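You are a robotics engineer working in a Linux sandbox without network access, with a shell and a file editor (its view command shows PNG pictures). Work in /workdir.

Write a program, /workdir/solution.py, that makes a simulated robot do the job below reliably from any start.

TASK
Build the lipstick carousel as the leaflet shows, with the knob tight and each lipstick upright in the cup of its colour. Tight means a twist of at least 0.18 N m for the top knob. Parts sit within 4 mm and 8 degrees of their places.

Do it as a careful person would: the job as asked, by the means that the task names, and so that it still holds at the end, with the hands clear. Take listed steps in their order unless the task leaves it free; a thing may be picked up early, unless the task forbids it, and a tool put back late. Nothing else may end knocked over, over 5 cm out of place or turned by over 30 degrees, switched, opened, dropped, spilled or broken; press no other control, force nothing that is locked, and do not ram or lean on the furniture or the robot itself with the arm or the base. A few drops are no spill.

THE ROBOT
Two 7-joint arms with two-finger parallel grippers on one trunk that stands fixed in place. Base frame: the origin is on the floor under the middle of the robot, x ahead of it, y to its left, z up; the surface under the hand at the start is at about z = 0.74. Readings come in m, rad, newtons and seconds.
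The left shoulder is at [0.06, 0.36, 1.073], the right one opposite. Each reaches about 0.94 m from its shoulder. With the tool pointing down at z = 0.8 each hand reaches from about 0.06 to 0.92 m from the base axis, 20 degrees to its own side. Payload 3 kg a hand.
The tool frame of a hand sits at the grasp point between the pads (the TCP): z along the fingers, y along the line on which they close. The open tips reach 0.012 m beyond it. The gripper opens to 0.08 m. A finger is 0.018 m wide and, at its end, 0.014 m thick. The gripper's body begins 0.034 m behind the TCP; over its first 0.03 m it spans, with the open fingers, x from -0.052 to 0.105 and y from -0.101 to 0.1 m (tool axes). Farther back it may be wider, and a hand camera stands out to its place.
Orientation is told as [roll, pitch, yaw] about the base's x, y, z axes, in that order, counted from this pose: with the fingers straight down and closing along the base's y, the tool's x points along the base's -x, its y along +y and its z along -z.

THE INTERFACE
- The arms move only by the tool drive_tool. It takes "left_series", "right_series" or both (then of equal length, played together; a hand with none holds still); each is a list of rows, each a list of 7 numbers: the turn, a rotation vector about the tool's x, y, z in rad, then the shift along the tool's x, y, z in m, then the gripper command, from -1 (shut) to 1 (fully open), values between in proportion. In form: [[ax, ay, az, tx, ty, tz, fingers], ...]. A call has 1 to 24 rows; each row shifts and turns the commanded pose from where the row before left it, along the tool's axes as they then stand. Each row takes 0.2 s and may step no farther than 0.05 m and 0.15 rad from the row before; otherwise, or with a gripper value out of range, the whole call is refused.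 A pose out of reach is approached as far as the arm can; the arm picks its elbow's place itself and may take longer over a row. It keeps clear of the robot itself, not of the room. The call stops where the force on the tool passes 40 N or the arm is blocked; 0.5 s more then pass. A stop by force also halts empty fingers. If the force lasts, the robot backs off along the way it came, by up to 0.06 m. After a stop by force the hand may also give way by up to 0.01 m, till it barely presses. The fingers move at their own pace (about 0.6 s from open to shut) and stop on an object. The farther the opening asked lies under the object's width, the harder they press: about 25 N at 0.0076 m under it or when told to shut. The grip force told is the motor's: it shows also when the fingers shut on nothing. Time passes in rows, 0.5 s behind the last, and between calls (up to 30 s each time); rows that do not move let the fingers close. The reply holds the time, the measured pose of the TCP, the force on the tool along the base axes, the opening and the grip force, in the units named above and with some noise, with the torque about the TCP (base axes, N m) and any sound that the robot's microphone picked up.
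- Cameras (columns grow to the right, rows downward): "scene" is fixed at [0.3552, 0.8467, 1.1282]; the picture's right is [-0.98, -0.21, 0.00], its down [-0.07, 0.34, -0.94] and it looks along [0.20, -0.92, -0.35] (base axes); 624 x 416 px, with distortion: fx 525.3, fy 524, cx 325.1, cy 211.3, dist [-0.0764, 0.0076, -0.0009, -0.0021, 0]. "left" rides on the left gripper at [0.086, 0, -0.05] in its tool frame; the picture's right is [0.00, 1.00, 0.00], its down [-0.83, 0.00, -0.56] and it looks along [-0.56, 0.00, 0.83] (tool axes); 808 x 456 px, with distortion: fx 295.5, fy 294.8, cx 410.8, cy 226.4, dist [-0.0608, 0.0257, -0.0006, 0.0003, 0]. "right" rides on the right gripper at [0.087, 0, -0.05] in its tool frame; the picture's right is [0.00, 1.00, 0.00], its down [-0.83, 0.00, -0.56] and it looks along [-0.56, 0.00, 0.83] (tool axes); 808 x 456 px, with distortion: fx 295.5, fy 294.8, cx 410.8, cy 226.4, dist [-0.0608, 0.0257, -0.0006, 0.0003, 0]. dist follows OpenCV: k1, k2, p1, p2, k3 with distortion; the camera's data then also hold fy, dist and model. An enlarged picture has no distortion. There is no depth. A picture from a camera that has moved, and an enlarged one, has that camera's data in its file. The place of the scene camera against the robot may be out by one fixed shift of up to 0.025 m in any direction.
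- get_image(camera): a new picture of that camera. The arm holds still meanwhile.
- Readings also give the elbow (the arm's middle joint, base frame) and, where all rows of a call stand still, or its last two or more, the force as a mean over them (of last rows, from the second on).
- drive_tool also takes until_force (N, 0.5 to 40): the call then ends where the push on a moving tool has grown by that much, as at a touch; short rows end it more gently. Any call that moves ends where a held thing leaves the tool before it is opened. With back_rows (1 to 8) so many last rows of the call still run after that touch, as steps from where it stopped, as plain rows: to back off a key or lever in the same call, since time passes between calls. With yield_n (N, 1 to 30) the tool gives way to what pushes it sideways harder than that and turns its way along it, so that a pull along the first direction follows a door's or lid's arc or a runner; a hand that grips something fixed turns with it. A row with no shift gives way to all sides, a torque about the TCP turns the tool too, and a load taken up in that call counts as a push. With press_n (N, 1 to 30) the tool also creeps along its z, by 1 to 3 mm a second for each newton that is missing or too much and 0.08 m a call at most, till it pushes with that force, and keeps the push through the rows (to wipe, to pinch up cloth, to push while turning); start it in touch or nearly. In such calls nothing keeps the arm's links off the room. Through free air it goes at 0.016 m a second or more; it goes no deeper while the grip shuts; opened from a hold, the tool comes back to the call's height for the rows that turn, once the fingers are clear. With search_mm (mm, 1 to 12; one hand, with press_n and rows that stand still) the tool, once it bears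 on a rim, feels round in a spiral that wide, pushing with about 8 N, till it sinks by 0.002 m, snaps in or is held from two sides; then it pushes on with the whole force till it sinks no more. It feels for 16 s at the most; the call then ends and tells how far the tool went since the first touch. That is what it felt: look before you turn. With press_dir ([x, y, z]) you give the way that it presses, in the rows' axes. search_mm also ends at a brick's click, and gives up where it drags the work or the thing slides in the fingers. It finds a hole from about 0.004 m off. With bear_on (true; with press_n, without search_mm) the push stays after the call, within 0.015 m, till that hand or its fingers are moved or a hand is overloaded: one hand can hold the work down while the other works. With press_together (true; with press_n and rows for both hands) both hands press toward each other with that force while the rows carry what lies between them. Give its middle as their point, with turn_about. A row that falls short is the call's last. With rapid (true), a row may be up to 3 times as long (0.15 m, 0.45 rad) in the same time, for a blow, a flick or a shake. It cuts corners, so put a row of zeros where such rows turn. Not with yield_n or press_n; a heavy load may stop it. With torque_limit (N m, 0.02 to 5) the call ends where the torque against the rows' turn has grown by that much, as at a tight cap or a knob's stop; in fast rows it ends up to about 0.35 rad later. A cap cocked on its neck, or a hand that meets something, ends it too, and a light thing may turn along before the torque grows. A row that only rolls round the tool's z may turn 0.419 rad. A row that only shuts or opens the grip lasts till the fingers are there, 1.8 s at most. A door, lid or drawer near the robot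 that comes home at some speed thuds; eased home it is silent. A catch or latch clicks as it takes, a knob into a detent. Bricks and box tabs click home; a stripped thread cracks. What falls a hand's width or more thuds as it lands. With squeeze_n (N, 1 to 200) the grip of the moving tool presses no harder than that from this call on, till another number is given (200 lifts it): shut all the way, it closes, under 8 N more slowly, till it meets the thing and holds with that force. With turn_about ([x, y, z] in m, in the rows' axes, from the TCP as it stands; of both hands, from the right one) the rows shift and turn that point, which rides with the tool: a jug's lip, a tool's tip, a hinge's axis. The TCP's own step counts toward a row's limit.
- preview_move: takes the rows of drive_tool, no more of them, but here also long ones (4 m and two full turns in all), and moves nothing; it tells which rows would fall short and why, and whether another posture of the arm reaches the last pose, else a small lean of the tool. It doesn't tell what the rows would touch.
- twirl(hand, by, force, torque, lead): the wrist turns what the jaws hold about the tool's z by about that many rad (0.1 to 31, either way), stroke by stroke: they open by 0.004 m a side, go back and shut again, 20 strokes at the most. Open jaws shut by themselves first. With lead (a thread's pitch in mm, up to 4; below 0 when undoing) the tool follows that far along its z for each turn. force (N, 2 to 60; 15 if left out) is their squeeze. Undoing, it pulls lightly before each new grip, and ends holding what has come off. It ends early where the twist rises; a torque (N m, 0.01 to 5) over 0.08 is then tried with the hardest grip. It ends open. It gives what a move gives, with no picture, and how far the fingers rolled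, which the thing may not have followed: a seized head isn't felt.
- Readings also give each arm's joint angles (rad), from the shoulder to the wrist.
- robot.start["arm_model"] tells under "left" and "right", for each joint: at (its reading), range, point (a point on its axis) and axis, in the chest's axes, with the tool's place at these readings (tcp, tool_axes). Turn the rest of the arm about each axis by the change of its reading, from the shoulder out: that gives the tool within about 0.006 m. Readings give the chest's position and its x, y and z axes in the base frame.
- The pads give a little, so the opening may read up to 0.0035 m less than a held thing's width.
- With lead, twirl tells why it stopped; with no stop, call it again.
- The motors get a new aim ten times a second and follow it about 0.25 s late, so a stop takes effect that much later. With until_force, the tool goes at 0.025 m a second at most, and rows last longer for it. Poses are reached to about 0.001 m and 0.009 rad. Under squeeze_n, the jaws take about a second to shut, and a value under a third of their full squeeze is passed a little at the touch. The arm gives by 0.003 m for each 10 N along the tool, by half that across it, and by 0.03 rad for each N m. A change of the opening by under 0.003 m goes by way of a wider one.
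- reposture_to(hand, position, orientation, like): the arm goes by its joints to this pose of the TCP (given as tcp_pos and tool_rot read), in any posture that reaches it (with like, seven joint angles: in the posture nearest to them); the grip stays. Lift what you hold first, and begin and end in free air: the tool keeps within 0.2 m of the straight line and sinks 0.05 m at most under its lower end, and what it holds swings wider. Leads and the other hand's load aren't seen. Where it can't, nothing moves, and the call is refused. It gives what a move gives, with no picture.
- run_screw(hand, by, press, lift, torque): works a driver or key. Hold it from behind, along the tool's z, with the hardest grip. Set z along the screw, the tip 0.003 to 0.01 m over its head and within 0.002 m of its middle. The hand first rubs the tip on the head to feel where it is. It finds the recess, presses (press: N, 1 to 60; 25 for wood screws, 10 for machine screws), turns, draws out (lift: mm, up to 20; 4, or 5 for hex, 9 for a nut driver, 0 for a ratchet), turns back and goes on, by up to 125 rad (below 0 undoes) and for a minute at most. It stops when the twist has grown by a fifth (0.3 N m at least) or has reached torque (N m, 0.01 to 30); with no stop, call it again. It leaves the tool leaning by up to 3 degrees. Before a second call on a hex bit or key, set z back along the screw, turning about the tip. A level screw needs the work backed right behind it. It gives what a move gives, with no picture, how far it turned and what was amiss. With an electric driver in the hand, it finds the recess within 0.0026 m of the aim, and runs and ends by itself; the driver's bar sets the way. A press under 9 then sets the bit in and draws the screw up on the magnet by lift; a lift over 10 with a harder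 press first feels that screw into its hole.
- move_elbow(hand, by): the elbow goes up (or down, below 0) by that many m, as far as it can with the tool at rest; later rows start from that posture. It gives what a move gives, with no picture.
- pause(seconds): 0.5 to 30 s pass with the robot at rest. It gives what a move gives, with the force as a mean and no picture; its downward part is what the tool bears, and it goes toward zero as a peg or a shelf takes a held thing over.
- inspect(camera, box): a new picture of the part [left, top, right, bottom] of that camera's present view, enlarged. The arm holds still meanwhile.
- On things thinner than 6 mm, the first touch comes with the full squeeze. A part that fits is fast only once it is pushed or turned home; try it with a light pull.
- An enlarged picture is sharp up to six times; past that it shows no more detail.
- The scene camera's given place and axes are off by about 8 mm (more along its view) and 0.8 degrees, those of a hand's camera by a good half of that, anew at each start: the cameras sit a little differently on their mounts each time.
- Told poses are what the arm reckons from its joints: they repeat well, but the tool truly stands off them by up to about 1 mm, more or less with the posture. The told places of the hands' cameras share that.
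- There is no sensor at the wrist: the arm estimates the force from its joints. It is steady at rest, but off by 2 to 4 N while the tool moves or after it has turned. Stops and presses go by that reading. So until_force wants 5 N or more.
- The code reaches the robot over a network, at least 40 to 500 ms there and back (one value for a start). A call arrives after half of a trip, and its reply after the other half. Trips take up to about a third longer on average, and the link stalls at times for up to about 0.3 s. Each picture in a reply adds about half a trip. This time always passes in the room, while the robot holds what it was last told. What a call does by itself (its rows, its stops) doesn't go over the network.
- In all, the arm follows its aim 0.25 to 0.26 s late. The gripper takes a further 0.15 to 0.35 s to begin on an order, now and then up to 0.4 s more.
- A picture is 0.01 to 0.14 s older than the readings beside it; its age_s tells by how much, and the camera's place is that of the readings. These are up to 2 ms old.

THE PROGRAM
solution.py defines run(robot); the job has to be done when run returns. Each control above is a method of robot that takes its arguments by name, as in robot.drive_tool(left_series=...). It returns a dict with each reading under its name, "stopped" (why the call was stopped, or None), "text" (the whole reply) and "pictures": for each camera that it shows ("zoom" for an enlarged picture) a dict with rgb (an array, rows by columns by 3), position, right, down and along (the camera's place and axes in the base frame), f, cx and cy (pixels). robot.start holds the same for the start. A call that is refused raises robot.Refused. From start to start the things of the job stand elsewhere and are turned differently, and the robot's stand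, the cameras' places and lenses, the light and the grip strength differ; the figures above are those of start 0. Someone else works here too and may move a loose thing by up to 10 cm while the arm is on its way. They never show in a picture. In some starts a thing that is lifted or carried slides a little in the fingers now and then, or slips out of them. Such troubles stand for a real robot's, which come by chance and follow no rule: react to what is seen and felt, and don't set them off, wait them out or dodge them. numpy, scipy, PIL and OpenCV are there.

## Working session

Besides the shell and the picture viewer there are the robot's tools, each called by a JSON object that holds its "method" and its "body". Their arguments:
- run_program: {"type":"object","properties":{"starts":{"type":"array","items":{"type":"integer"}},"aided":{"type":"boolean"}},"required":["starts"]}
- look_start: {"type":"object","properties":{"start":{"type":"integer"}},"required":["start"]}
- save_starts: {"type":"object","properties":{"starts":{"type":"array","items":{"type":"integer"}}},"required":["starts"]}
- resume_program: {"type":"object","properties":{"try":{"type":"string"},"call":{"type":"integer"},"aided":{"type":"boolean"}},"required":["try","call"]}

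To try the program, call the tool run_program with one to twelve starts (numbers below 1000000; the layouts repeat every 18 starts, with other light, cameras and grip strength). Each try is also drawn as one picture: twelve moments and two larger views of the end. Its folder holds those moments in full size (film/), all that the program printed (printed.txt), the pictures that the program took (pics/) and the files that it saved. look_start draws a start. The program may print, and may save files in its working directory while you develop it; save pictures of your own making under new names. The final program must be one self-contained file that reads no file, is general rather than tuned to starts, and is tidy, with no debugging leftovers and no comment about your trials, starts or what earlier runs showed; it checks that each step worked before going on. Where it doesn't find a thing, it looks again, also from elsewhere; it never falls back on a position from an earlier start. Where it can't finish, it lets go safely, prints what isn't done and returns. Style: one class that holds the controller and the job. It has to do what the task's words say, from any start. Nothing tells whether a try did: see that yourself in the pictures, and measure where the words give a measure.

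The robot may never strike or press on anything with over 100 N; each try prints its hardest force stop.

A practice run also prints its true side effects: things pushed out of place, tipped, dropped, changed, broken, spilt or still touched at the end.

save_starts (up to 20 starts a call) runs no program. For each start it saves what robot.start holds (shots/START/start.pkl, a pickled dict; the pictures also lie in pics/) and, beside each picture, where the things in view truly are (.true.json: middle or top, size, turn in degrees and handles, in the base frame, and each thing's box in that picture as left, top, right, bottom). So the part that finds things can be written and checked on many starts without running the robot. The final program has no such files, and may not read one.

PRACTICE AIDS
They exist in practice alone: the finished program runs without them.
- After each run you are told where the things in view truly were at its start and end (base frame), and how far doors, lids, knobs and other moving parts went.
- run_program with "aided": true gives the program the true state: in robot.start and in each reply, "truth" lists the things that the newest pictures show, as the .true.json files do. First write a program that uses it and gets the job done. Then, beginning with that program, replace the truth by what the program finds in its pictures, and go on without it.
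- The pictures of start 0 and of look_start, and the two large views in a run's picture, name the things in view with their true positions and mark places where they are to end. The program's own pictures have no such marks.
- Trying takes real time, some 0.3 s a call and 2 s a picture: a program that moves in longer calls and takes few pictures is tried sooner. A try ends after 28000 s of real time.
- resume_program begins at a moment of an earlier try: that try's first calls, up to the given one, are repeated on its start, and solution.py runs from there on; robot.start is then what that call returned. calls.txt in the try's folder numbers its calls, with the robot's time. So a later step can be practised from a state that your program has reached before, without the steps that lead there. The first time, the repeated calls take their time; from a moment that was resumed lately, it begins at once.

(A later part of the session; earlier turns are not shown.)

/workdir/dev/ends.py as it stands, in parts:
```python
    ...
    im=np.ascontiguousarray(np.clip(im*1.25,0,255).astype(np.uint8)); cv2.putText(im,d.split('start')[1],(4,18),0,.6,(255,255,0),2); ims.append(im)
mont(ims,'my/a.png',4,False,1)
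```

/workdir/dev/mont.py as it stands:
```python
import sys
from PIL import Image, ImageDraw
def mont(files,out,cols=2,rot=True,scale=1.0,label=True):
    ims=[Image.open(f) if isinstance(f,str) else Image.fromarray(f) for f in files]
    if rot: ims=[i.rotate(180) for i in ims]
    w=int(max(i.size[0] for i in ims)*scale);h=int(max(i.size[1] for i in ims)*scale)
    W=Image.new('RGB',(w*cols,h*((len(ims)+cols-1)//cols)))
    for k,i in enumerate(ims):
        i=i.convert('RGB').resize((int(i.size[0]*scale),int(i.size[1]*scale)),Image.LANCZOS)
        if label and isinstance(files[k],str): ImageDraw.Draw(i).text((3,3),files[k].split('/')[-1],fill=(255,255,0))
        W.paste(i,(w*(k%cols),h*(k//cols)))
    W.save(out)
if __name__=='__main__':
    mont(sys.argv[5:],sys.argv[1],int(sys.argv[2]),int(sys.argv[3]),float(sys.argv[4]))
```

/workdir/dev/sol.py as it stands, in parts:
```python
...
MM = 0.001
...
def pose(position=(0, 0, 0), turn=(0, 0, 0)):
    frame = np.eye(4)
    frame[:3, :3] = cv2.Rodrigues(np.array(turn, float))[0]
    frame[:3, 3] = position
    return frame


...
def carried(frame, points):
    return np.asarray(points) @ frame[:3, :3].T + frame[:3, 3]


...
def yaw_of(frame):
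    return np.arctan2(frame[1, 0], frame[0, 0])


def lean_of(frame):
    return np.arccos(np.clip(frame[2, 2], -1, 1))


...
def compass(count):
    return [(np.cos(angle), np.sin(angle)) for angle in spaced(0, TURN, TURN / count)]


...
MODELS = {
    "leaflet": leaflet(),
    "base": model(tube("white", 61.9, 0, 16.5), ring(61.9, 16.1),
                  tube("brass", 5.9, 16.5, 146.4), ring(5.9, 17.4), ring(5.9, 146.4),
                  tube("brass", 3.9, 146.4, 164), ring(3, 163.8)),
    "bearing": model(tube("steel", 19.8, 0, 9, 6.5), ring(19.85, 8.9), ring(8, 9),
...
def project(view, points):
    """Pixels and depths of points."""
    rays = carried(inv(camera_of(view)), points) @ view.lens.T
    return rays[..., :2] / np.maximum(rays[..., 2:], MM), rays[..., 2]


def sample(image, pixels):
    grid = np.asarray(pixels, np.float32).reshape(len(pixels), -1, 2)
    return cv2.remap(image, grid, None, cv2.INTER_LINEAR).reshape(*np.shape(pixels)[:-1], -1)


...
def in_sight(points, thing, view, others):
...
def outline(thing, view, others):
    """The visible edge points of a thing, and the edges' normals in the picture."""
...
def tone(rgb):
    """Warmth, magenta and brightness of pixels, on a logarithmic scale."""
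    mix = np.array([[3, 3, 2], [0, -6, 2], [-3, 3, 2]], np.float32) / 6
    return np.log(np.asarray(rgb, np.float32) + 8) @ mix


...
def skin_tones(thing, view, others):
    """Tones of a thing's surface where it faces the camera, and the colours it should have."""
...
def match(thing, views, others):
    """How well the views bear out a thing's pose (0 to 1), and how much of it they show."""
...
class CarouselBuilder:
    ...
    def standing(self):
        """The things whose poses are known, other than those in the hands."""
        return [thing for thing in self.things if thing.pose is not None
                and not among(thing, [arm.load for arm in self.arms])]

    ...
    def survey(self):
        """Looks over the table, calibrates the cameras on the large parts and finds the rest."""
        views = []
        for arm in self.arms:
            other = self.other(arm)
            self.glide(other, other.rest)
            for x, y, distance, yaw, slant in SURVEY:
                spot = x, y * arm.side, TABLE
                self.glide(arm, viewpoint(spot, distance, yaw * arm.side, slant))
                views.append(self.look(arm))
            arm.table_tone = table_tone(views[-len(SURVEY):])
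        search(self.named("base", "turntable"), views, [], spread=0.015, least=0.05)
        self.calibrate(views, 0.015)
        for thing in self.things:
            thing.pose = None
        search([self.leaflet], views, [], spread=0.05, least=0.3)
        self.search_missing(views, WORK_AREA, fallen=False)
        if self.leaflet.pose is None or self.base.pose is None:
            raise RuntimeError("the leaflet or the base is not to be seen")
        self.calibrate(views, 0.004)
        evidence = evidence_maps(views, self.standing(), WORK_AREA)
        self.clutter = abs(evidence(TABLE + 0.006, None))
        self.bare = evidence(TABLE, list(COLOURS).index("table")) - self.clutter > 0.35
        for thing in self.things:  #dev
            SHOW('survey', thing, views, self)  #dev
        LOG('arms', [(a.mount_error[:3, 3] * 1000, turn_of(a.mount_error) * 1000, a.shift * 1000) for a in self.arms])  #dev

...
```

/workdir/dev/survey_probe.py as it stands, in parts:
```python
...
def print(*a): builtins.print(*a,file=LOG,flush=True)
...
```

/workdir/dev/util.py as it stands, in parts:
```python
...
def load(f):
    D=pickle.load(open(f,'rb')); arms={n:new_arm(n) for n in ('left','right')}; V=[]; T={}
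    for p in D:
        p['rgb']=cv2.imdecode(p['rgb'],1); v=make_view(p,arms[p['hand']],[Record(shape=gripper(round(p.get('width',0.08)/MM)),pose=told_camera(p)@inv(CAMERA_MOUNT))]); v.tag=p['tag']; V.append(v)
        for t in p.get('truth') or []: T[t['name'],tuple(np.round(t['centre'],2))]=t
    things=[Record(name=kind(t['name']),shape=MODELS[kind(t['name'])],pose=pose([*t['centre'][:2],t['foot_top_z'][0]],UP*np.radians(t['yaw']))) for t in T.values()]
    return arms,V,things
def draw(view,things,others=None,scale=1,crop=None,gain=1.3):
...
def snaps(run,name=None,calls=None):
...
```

```bash
cd /workdir && cat > dev/s5.py <<'E'
from util import *
O=[o for o in pickle.load(open('my/offers.pkl','rb')) if o['name']=='divider']
R=sorted([o for o in O if o['dist']<1e-9],key=lambda o:o['m'].score)[:10]
F=sorted([o for o in O if o['dist']>.015 and not o['other']],key=lambda o:-o['m'].score)[:8]
ims=[]
for o in R+F:
    for n,nm,job,(views,area) in snaps(o['run'],'search_missing',[o['call']]):
        t=Record(name='divider',shape=MODELS['divider'],pose=o['pose'])
        V=[v for v in views if len(outline(t,v,[])[0])>60]
        print(o['run'],o['call'],o['pose'][:3,3],round(np.degrees(lean_of(o['pose']))),' '.join('(%.2f %.2f %.1f|%.2f)'%(*np.median(skin_tones(t,v,[])[0],0),match(t,[v],[]).edge) for v in V if len(skin_tones(t,v,[])[0])))
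        V=sorted(V,key=lambda v:project(v,t.pose[:3,3])[1])
        for v in (V*3)[:3]:
            im=draw(v,[t] if v is V[0] else [],[],2,(carried(t.pose,t.shape.middle),170)); cv2.putText(im,o['run'][9:]+':%d'%o['call'],(2,12),0,.45,(255,255,0)); ims.append(im)
mont(ims,'my/a.png',9,False,1)
E
python dev/s5.py
```

```text
026_start231 26 [0.338 0.273 0.741] 0 (0.14 0.21 -0.1|-0.02) (0.03 0.06 -0.2|0.13) (0.02 0.05 0.2|0.01)
025_start214 26 [ 0.518 -0.329  0.745] 0 (0.53 0.11 -0.2|0.68) (0.03 0.09 -0.2|0.64) (0.03 0.08 -0.3|0.66)
024_start70 26 [ 0.518 -0.33   0.745] 0 (0.59 0.10 -0.1|0.71) (0.03 0.08 -0.3|0.63) (0.03 0.08 -0.3|0.60)
024_start66 94 [ 0.529 -0.349  0.746] 0 (0.02 0.08 -0.3|0.56) (0.02 0.08 -0.2|0.32) (0.02 0.08 -0.2|0.63)
026_start224 26 [ 0.52  -0.431  0.745] 0 (-0.04 0.07 -0.6|0.66) (-0.04 0.08 -0.4|0.73) (-0.03 0.08 -0.5|0.66)
025_start201 26 [ 0.656 -0.229  0.745] 0 (0.02 0.09 -0.4|0.58) (0.03 0.08 -0.4|0.61) (0.02 0.08 -0.5|0.59)
026_start231 84 [0.373 0.355 0.744] 90 (0.01 0.06 0.0|0.61) (0.01 0.06 -0.1|0.44) (0.01 0.05 0.0|0.47)
026_start229 26 [ 0.658 -0.281  0.745] 0 (0.02 0.07 -0.3|0.60) (0.03 0.08 -0.5|0.60) (0.04 0.08 -0.4|0.65) (0.03 0.07 -0.5|0.60) (0.04 0.08 -0.3|0.51)
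026_start231 26 [ 0.38  -0.379  0.745] 0 (0.09 0.07 -0.5|0.74) (0.09 0.07 -0.4|0.63)
026_start231 26 [ 0.342 -0.379  0.745] 0 (0.09 0.09 -0.4|0.71) (0.10 0.09 -0.4|0.62)
024_start69 143 [ 0.461 -0.4    0.745] 90 (0.03 0.09 -0.2|0.17) (0.03 0.09 -0.2|0.26) (0.02 0.06 -0.1|0.51)
026_start231 84 [0.133 0.446 0.741] 0 (0.01 0.12 -0.6|0.61)
025_start213 26 [0.339 0.275 0.74 ] 0 (0.15 0.26 -0.0|0.03) (0.01 0.05 -0.2|0.11)
026_start231 84 [0.381 0.192 0.741] 90 (0.02 0.05 0.1|0.29) (0.02 0.06 -0.0|0.46) (0.02 0.05 -0.0|0.56)
024_start66 94 [ 0.621 -0.183  0.745] 90 (0.02 0.05 0.1|0.48) (0.02 0.05 0.1|0.47) (0.02 0.05 0.0|0.33)
026_start231 84 [0.368 0.193 0.745] 90 (0.03 0.05 0.1|0.39) (0.02 0.05 -0.0|0.33) (0.02 0.05 -0.0|0.57)
024_start69 143 [ 0.363 -0.227  0.743] 90 (-0.02 0.05 0.2|0.55) (-0.02 0.04 0.2|0.45) (-0.02 0.05 0.2|0.46)
026_start231 26 [ 0.415 -0.376  0.739] 0 (0.07 0.07 -0.5|0.67)
```

View /workdir/my/a.png

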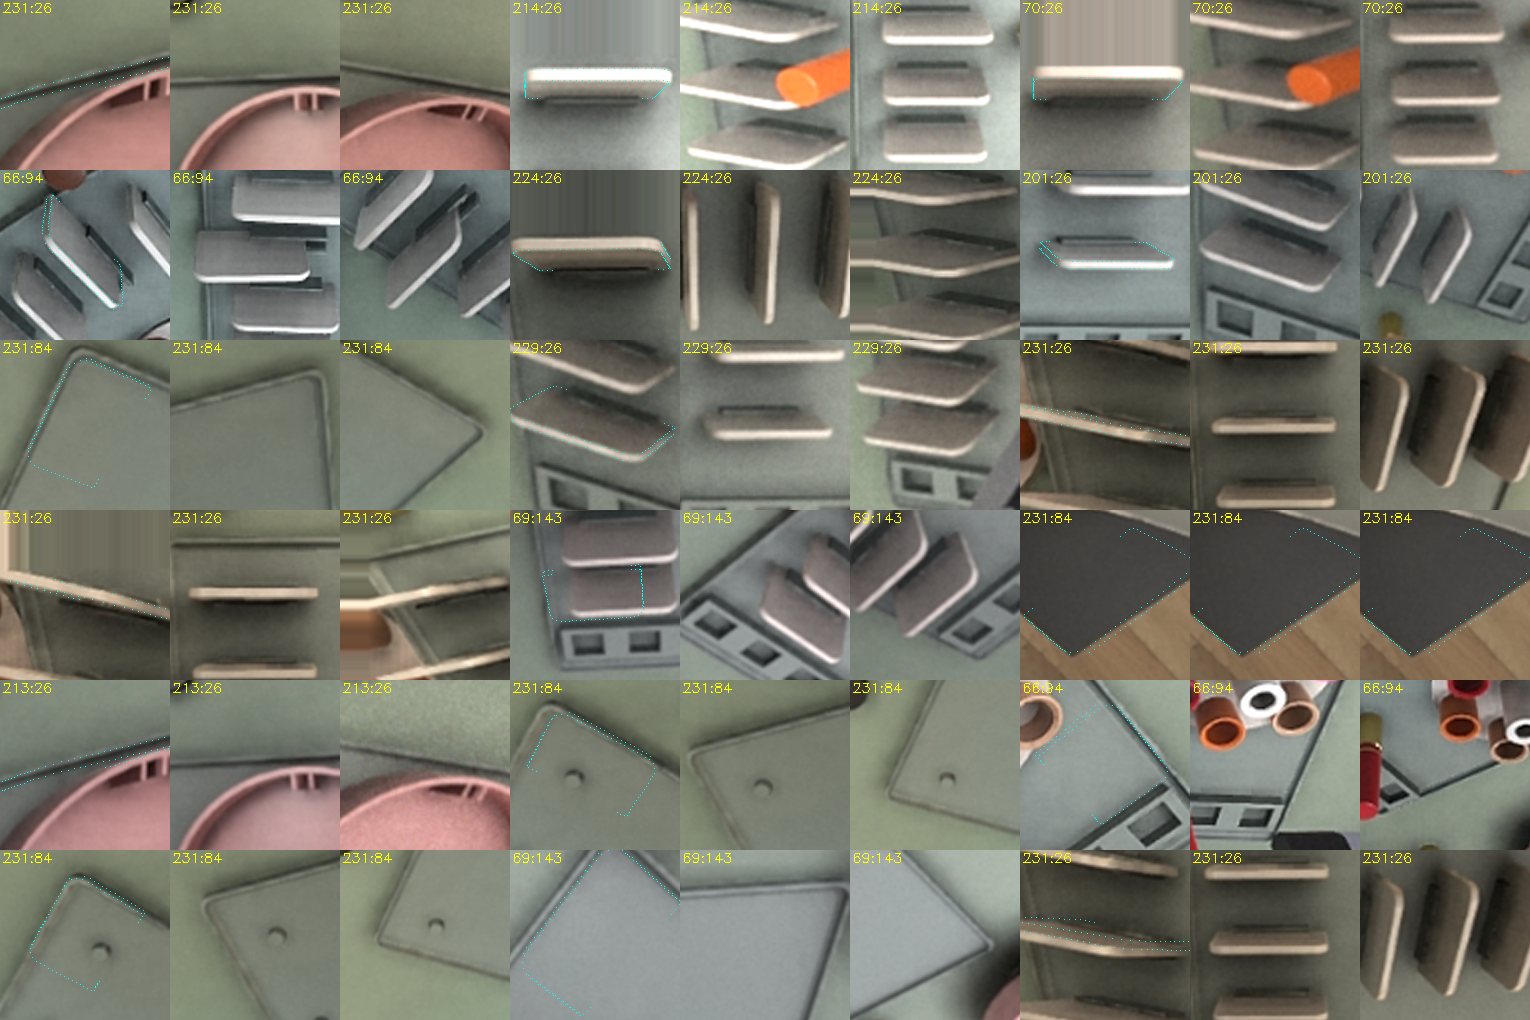

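```bash
cd /workdir && cat > dev/s6.py <<'E'
from util import *
import io
O=[o for o in pickle.load(open('my/offers.pkl','rb')) if o['name']=='divider']
def top_brightness(thing, views, others):
    points = carried(thing.pose, thing.shape.cloud)
    points = points[points[:, 2] > points[:, 2].max() - MM]
    tones = [tone(sample(view.rgb, project(view, points)[0]))[in_sight(points, thing, view, others)] - view.arm.table_tone for view in views]
    return np.percentile(np.vstack([*tones,(0,0,0)])[:, 2],[50,75])
def one(key):
    out=[]
    for n,nm,job,(views,area) in snaps(key[0],'search_missing',[key[1]]):
        for o in O:
            if (o['run'],o['call'])==key:
                t=Record(name='divider',shape=MODELS['divider'],pose=o['pose']); o['b']=top_brightness(t,views,job.standing()); out.append(o)
    return out
from multiprocessing import Pool
O=sum(Pool(2).map(one,sorted({(o['run'],o['call']) for o in O})),[])
def show(o): m=o['m']; print('  ',o['run'],o['call'],o['pose'][:3,3],round(np.degrees(yaw_of(o['pose']))),round(np.degrees(lean_of(o['pose']))),'%.2f e%.2f c%.2f s%.1f w%.2f d%.3f'%(m.score,m.edge,m.colour,m.shown,o['weak'],o['dist']),o['b'])
R=sorted([o for o in O if o['dist']<1e-9],key=lambda o:o['b'][0])
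print('accepted'); [show(o) for o in R[:14]]; print(np.percentile([o['b'] for o in R],[25,50,75],axis=0))
print('false'); [show(o) for o in sorted([o for o in O if o['dist']>.015 and not o['other']],key=lambda o:-o['m'].score)[:24]]
E
time python dev/s6.py
```

```text
accepted
   026_start231 26 [0.338 0.273 0.741] 90 0 0.43 e0.50 c0.76 s4.1 w0.07 d0.000 [-0.103  0.001]
   026_start231 84 [0.373 0.355 0.744] -88 90 0.50 e0.52 c0.94 s2.4 w0.31 d0.000 [-0.009  0.02 ]
   026_start224 26 [ 0.482 -0.431  0.745] 90 0 0.55 e0.69 c0.62 s4.6 w0.49 d0.000 [0.021 0.152]
   026_start224 26 [ 0.558 -0.431  0.745] 90 0 0.52 e0.71 c0.54 s5.9 w0.57 d0.000 [0.027 0.164]
   025_start204 26 [ 0.434 -0.474  0.746] 96 0 0.56 e0.65 c0.73 s2.2 w0.43 d0.000 [0.039 0.295]
   026_start224 26 [ 0.52  -0.431  0.745] 90 0 0.50 e0.69 c0.53 s5.7 w0.53 d0.000 [0.044 0.17 ]
   026_start224 26 [ 0.443 -0.431  0.745] 90 0 0.55 e0.66 c0.71 s3.6 w0.38 d0.000 [0.056 0.193]
   025_start204 26 [ 0.472 -0.47   0.745] 96 0 0.61 e0.69 c0.78 s3.1 w0.56 d0.000 [0.116 0.335]
   026_start226 26 [ 0.569 -0.382  0.745] 90 0 0.58 e0.69 c0.72 s6.5 w0.39 d0.000 [0.146 0.29 ]
   026_start226 26 [ 0.531 -0.381  0.745] 90 0 0.63 e0.68 c0.85 s6.4 w0.47 d0.000 [0.151 0.276]
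   025_start210 26 [ 0.57  -0.329  0.745] 90 0 0.65 e0.70 c0.85 s6.6 w0.43 d0.000 [0.152 0.31 ]
   024_start64 26 [ 0.57  -0.38   0.745] 90 0 0.57 e0.69 c0.69 s6.5 w0.38 d0.000 [0.153 0.279]
   024_start63 26 [ 0.637 -0.405  0.745] 90 0 0.58 e0.65 c0.81 s6.2 w0.38 d0.000 [0.153 0.326]
   024_start64 26 [ 0.607 -0.38   0.745] 90 0 0.58 e0.67 c0.76 s7.0 w0.29 d0.000 [0.154 0.272]
[[0.188 0.322]
 [0.215 0.341]
 [0.239 0.369]]
false
   024_start69 143 [ 0.461 -0.4    0.745] 91 90 0.52 e0.63 c0.68 s1.2 w0.31 d0.019 [-0.171 -0.053]
   026_start231 84 [0.133 0.446 0.741] 5 0 0.50 e0.61 c0.68 s0.8 w0.00 d0.257 [-0.294 -0.123]
   025_start213 26 [0.339 0.275 0.74 ] 91 0 0.44 e0.56 c0.62 s3.6 w0.09 d0.654 [-0.169  0.007]
   026_start231 84 [0.381 0.192 0.741] -85 90 0.43 e0.45 c0.94 s2.4 w0.16 d0.163 [-0.025  0.045]
   024_start66 94 [ 0.621 -0.183  0.745] 180 90 0.43 e0.45 c0.92 s1.8 w0.33 d0.147 [0.036 0.122]
   026_start231 84 [0.368 0.193 0.745] 2 90 0.43 e0.45 c0.92 s2.2 w0.33 d0.161 [-0.025  0.011]
   024_start69 143 [ 0.363 -0.227  0.743] -89 90 0.43 e0.50 c0.72 s2.5 w0.34 d0.150 [0.173 0.196]
   026_start231 26 [ 0.415 -0.376  0.739] 91 0 0.42 e0.52 c0.66 s5.2 w0.32 d0.036 [0.136 0.291]
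   024_start66 94 [ 0.613 -0.175  0.742] 90 90 0.42 e0.43 c0.92 s2.0 w0.30 d0.155 [0.03  0.108]
   025_start211 26 [0.529 0.353 0.737] 90 0 0.41 e0.57 c0.53 s6.3 w-0.24 d0.633 [-0.07   0.187]
   025_start210 26 [0.498 0.309 0.737] 89 0 0.41 e0.55 c0.55 s5.3 w-0.27 d0.639 [0.136 0.37 ]
   024_start66 94 [ 0.701 -0.336  0.742] -90 90 0.40 e0.51 c0.64 s2.3 w-0.04 d0.096 [-0.134  0.002]
   026_start216 26 [0.532 0.261 0.738] 89 0 0.40 e0.54 c0.56 s6.5 w-0.07 d0.640 [-0.084  0.129]
   024_start69 143 [ 0.469 -0.337  0.741] 84 0 0.39 e0.49 c0.66 s1.6 w-0.13 d0.046 [-0.419 -0.281]
   024_start66 94 [ 0.7   -0.275  0.747] -90 90 0.37 e0.45 c0.69 s2.1 w-0.04 d0.109 [-0.123  0.002]
   024_start66 94 [ 0.664 -0.176  0.743] 92 90 0.37 e0.42 c0.77 s1.7 w0.12 d0.164 [-0.057  0.07 ]
   025_start199 26 [0.469 0.37  0.742] 92 0 0.36 e0.47 c0.59 s5.1 w-0.16 d0.650 [-0.007  0.137]
   024_start59 26 [0.518 0.356 0.738] 89 0 0.36 e0.49 c0.54 s6.0 w-0.21 d0.623 [-0.033  0.139]
   025_start214 26 [ 0.339 -0.012  0.737] 90 0 0.36 e0.51 c0.50 s3.5 w-0.20 d0.334 [-0.168  0.018]
   024_start62 26 [0.371 0.545 0.742] 179 0 0.35 e0.48 c0.55 s0.9 w-0.06 d0.976 [-0.277 -0.189]
   024_start70 26 [ 0.339 -0.009  0.739] 89 0 0.35 e0.49 c0.50 s3.4 w-0.23 d0.338 [-0.173 -0.118]
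   026_start231 84 [0.378 0.223 0.744] -87 90 0.35 e0.36 c0.94 s2.4 w-0.02 d0.132 [-0.025  0.06 ]
   025_start212 26 [0.514 0.323 0.735] 90 0 0.34 e0.47 c0.55 s5.9 w-0.31 d0.655 [-0.084  0.08 ]
   025_start201 26 [0.515 0.409 0.739] 91 0 0.33 e0.44 c0.58 s5.9 w-0.31 d0.637 [-0.048  0.086]
real	0m6.376s
user	0m11.243s
sys	0m0.257s
```

```bash
cd /workdir && python - <<'E'
s=open('dev/s6.py').read()
a=s.index('def top_brightness'); b=s.index('def one(')
s=s[:a]+'''def top_brightness(thing, views, others):
    points = carried(thing.pose, thing.shape.cloud)
    top = points[points[:, 2] > points[:, 2].max() - MM]
    around = top.mean(0) + 1.1 * thing.shape.size * np.c_[compass(40), np.zeros(40)]
    gains = []
    for view in views:
        inner, outer = (tone(sample(view.rgb, project(view, spots)[0]))[in_sight(spots, thing, view, others)] for spots in (top, around))
        if min(len(inner), len(outer)) > 10:
            gains.append([np.percentile(inner[:,2],75) - np.median(outer[:,2]), np.median(inner[:,2]) - np.median(outer[:,2]),np.median(inner[:,0]),np.median(inner[:,1])])
    return np.median(gains or [[0,0,0,0]],0)
'''+s[b:]
open('dev/s6.py','w').write(s)
E
time python dev/s6.py
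```

```text
accepted
   026_start231 26 [0.338 0.273 0.741] 90 0 0.43 e0.50 c0.76 s4.1 w0.07 d0.000 [-0.133 -0.218  0.058 -0.075]
   026_start231 84 [0.373 0.355 0.744] -88 90 0.50 e0.52 c0.94 s2.4 w0.31 d0.000 [ 0.006 -0.005  0.03  -0.067]
   026_start229 26 [ 0.582 -0.28   0.745] 90 0 0.61 e0.66 c0.84 s7.4 w0.35 d0.000 [ 0.356  0.256  0.061 -0.015]
   026_start229 26 [ 0.62  -0.281  0.745] 90 0 0.59 e0.63 c0.86 s6.6 w0.41 d0.000 [ 0.363  0.234  0.058 -0.013]
   024_start59 26 [ 0.623 -0.281  0.745] 79 0 0.60 e0.64 c0.89 s6.5 w0.40 d0.000 [ 0.365  0.254  0.025 -0.001]
   024_start71 26 [ 0.564 -0.282  0.745] 93 0 0.65 e0.69 c0.89 s7.1 w0.35 d0.000 [ 0.373  0.243  0.093 -0.027]
   024_start71 26 [ 0.526 -0.284  0.745] 92 0 0.62 e0.66 c0.89 s6.6 w0.38 d0.000 [ 0.376  0.232  0.092 -0.028]
   024_start71 26 [ 0.488 -0.286  0.744] 93 0 0.67 e0.69 c0.94 s5.8 w0.47 d0.000 [ 0.383  0.257  0.093 -0.029]
   025_start202 26 [ 0.532 -0.281  0.745] 90 0 0.66 e0.71 c0.87 s6.6 w0.42 d0.000 [0.407 0.258 0.041 0.002]
   026_start229 26 [ 0.658 -0.281  0.745] 90 0 0.51 e0.55 c0.87 s6.4 w0.30 d0.000 [ 0.407  0.29   0.055 -0.014]
   024_start70 26 [ 0.518 -0.33   0.745] 90 0 0.47 e0.61 c0.59 s6.5 w0.23 d0.000 [ 0.409  0.25   0.068 -0.004]
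   026_start225 26 [ 0.673 -0.407  0.745] 90 0 0.63 e0.66 c0.90 s6.0 w0.44 d0.000 [ 0.413  0.257  0.    -0.007]
   024_start56 26 [ 0.432 -0.231  0.744] 90 0 0.61 e0.66 c0.85 s5.8 w0.39 d0.000 [ 0.419  0.229  0.052 -0.007]
   024_start71 26 [ 0.601 -0.281  0.745] 92 0 0.56 e0.61 c0.85 s6.7 w0.31 d0.000 [ 0.421  0.278  0.092 -0.029]
[[ 0.444  0.26   0.03  -0.02 ]
 [ 0.478  0.293  0.052 -0.008]
 [ 0.509  0.332  0.067 -0.003]]
false
   024_start69 143 [ 0.461 -0.4    0.745] 91 90 0.52 e0.63 c0.68 s1.2 w0.31 d0.019 [ 0.05  -0.011 -0.019 -0.023]
   026_start231 84 [0.133 0.446 0.741] 5 0 0.50 e0.61 c0.68 s0.8 w0.00 d0.257 [ 0.077 -0.098  0.144 -0.012]
   025_start213 26 [0.339 0.275 0.74 ] 91 0 0.44 e0.56 c0.62 s3.6 w0.09 d0.654 [-0.152 -0.258  0.017 -0.053]
   026_start231 84 [0.381 0.192 0.741] -85 90 0.43 e0.45 c0.94 s2.4 w0.16 d0.163 [ 0.024  0.013  0.036 -0.067]
   024_start66 94 [ 0.621 -0.183  0.745] 180 90 0.43 e0.45 c0.92 s1.8 w0.33 d0.147 [ 0.029  0.007 -0.012 -0.042]
   026_start231 84 [0.368 0.193 0.745] 2 90 0.43 e0.45 c0.92 s2.2 w0.33 d0.161 [ 0.004 -0.023  0.037 -0.069]
   024_start69 143 [ 0.363 -0.227  0.743] -89 90 0.43 e0.50 c0.72 s2.5 w0.34 d0.150 [ 0.045  0.038 -0.019 -0.02 ]
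   026_start231 26 [ 0.415 -0.376  0.739] 91 0 0.42 e0.52 c0.66 s5.2 w0.32 d0.036 [ 0.357  0.223  0.125 -0.023]
   024_start66 94 [ 0.613 -0.175  0.742] 90 90 0.42 e0.43 c0.92 s2.0 w0.30 d0.155 [ 0.071  0.04  -0.014 -0.042]
   025_start211 26 [0.529 0.353 0.737] 90 0 0.41 e0.57 c0.53 s6.3 w-0.24 d0.633 [-0.09  -0.133  0.062  0.015]
   025_start210 26 [0.498 0.309 0.737] 89 0 0.41 e0.55 c0.55 s5.3 w-0.27 d0.639 [ 0.024 -0.096  0.089  0.031]
   024_start66 94 [ 0.701 -0.336  0.742] -90 90 0.40 e0.51 c0.64 s2.3 w-0.04 d0.096 [ 0.057 -0.112 -0.057 -0.051]
   026_start216 26 [0.532 0.261 0.738] 89 0 0.40 e0.54 c0.56 s6.5 w-0.07 d0.640 [-0.085 -0.123  0.031 -0.032]
   024_start69 143 [ 0.469 -0.337  0.741] 84 0 0.39 e0.49 c0.66 s1.6 w-0.13 d0.046 [-0.223 -0.367 -0.025 -0.027]
   024_start66 94 [ 0.7   -0.275  0.747] -90 90 0.37 e0.45 c0.69 s2.1 w-0.04 d0.109 [ 0.101 -0.019 -0.044 -0.048]
   024_start66 94 [ 0.664 -0.176  0.743] 92 90 0.37 e0.42 c0.77 s1.7 w0.12 d0.164 [ 0.042 -0.09  -0.016 -0.04 ]
   025_start199 26 [0.469 0.37  0.742] 92 0 0.36 e0.47 c0.59 s5.1 w-0.16 d0.650 [ 0.115 -0.08   0.116 -0.02 ]
   024_start59 26 [0.518 0.356 0.738] 89 0 0.36 e0.49 c0.54 s6.0 w-0.21 d0.623 [-0.081 -0.174  0.017 -0.01 ]
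   025_start214 26 [ 0.339 -0.012  0.737] 90 0 0.36 e0.51 c0.50 s3.5 w-0.20 d0.334 [-0.147 -0.264  0.183 -0.016]
   024_start62 26 [0.371 0.545 0.742] 179 0 0.35 e0.48 c0.55 s0.9 w-0.06 d0.976 [-0.221 -0.303  0.265 -0.037]
   024_start70 26 [ 0.339 -0.009  0.739] 89 0 0.35 e0.49 c0.50 s3.4 w-0.23 d0.338 [-0.197 -0.302  0.196 -0.019]
   026_start231 84 [0.378 0.223 0.744] -87 90 0.35 e0.36 c0.94 s2.4 w-0.02 d0.132 [ 0.012 -0.     0.036 -0.067]
   025_start212 26 [0.514 0.323 0.735] 90 0 0.34 e0.47 c0.55 s5.9 w-0.31 d0.655 [-0.102 -0.161  0.041  0.023]
   025_start201 26 [0.515 0.409 0.739] 91 0 0.33 e0.44 c0.58 s5.9 w-0.31 d0.637 [-0.079 -0.113  0.026 -0.003]
real	0m7.609s
user	0m13.634s
sys	0m0.263s
```

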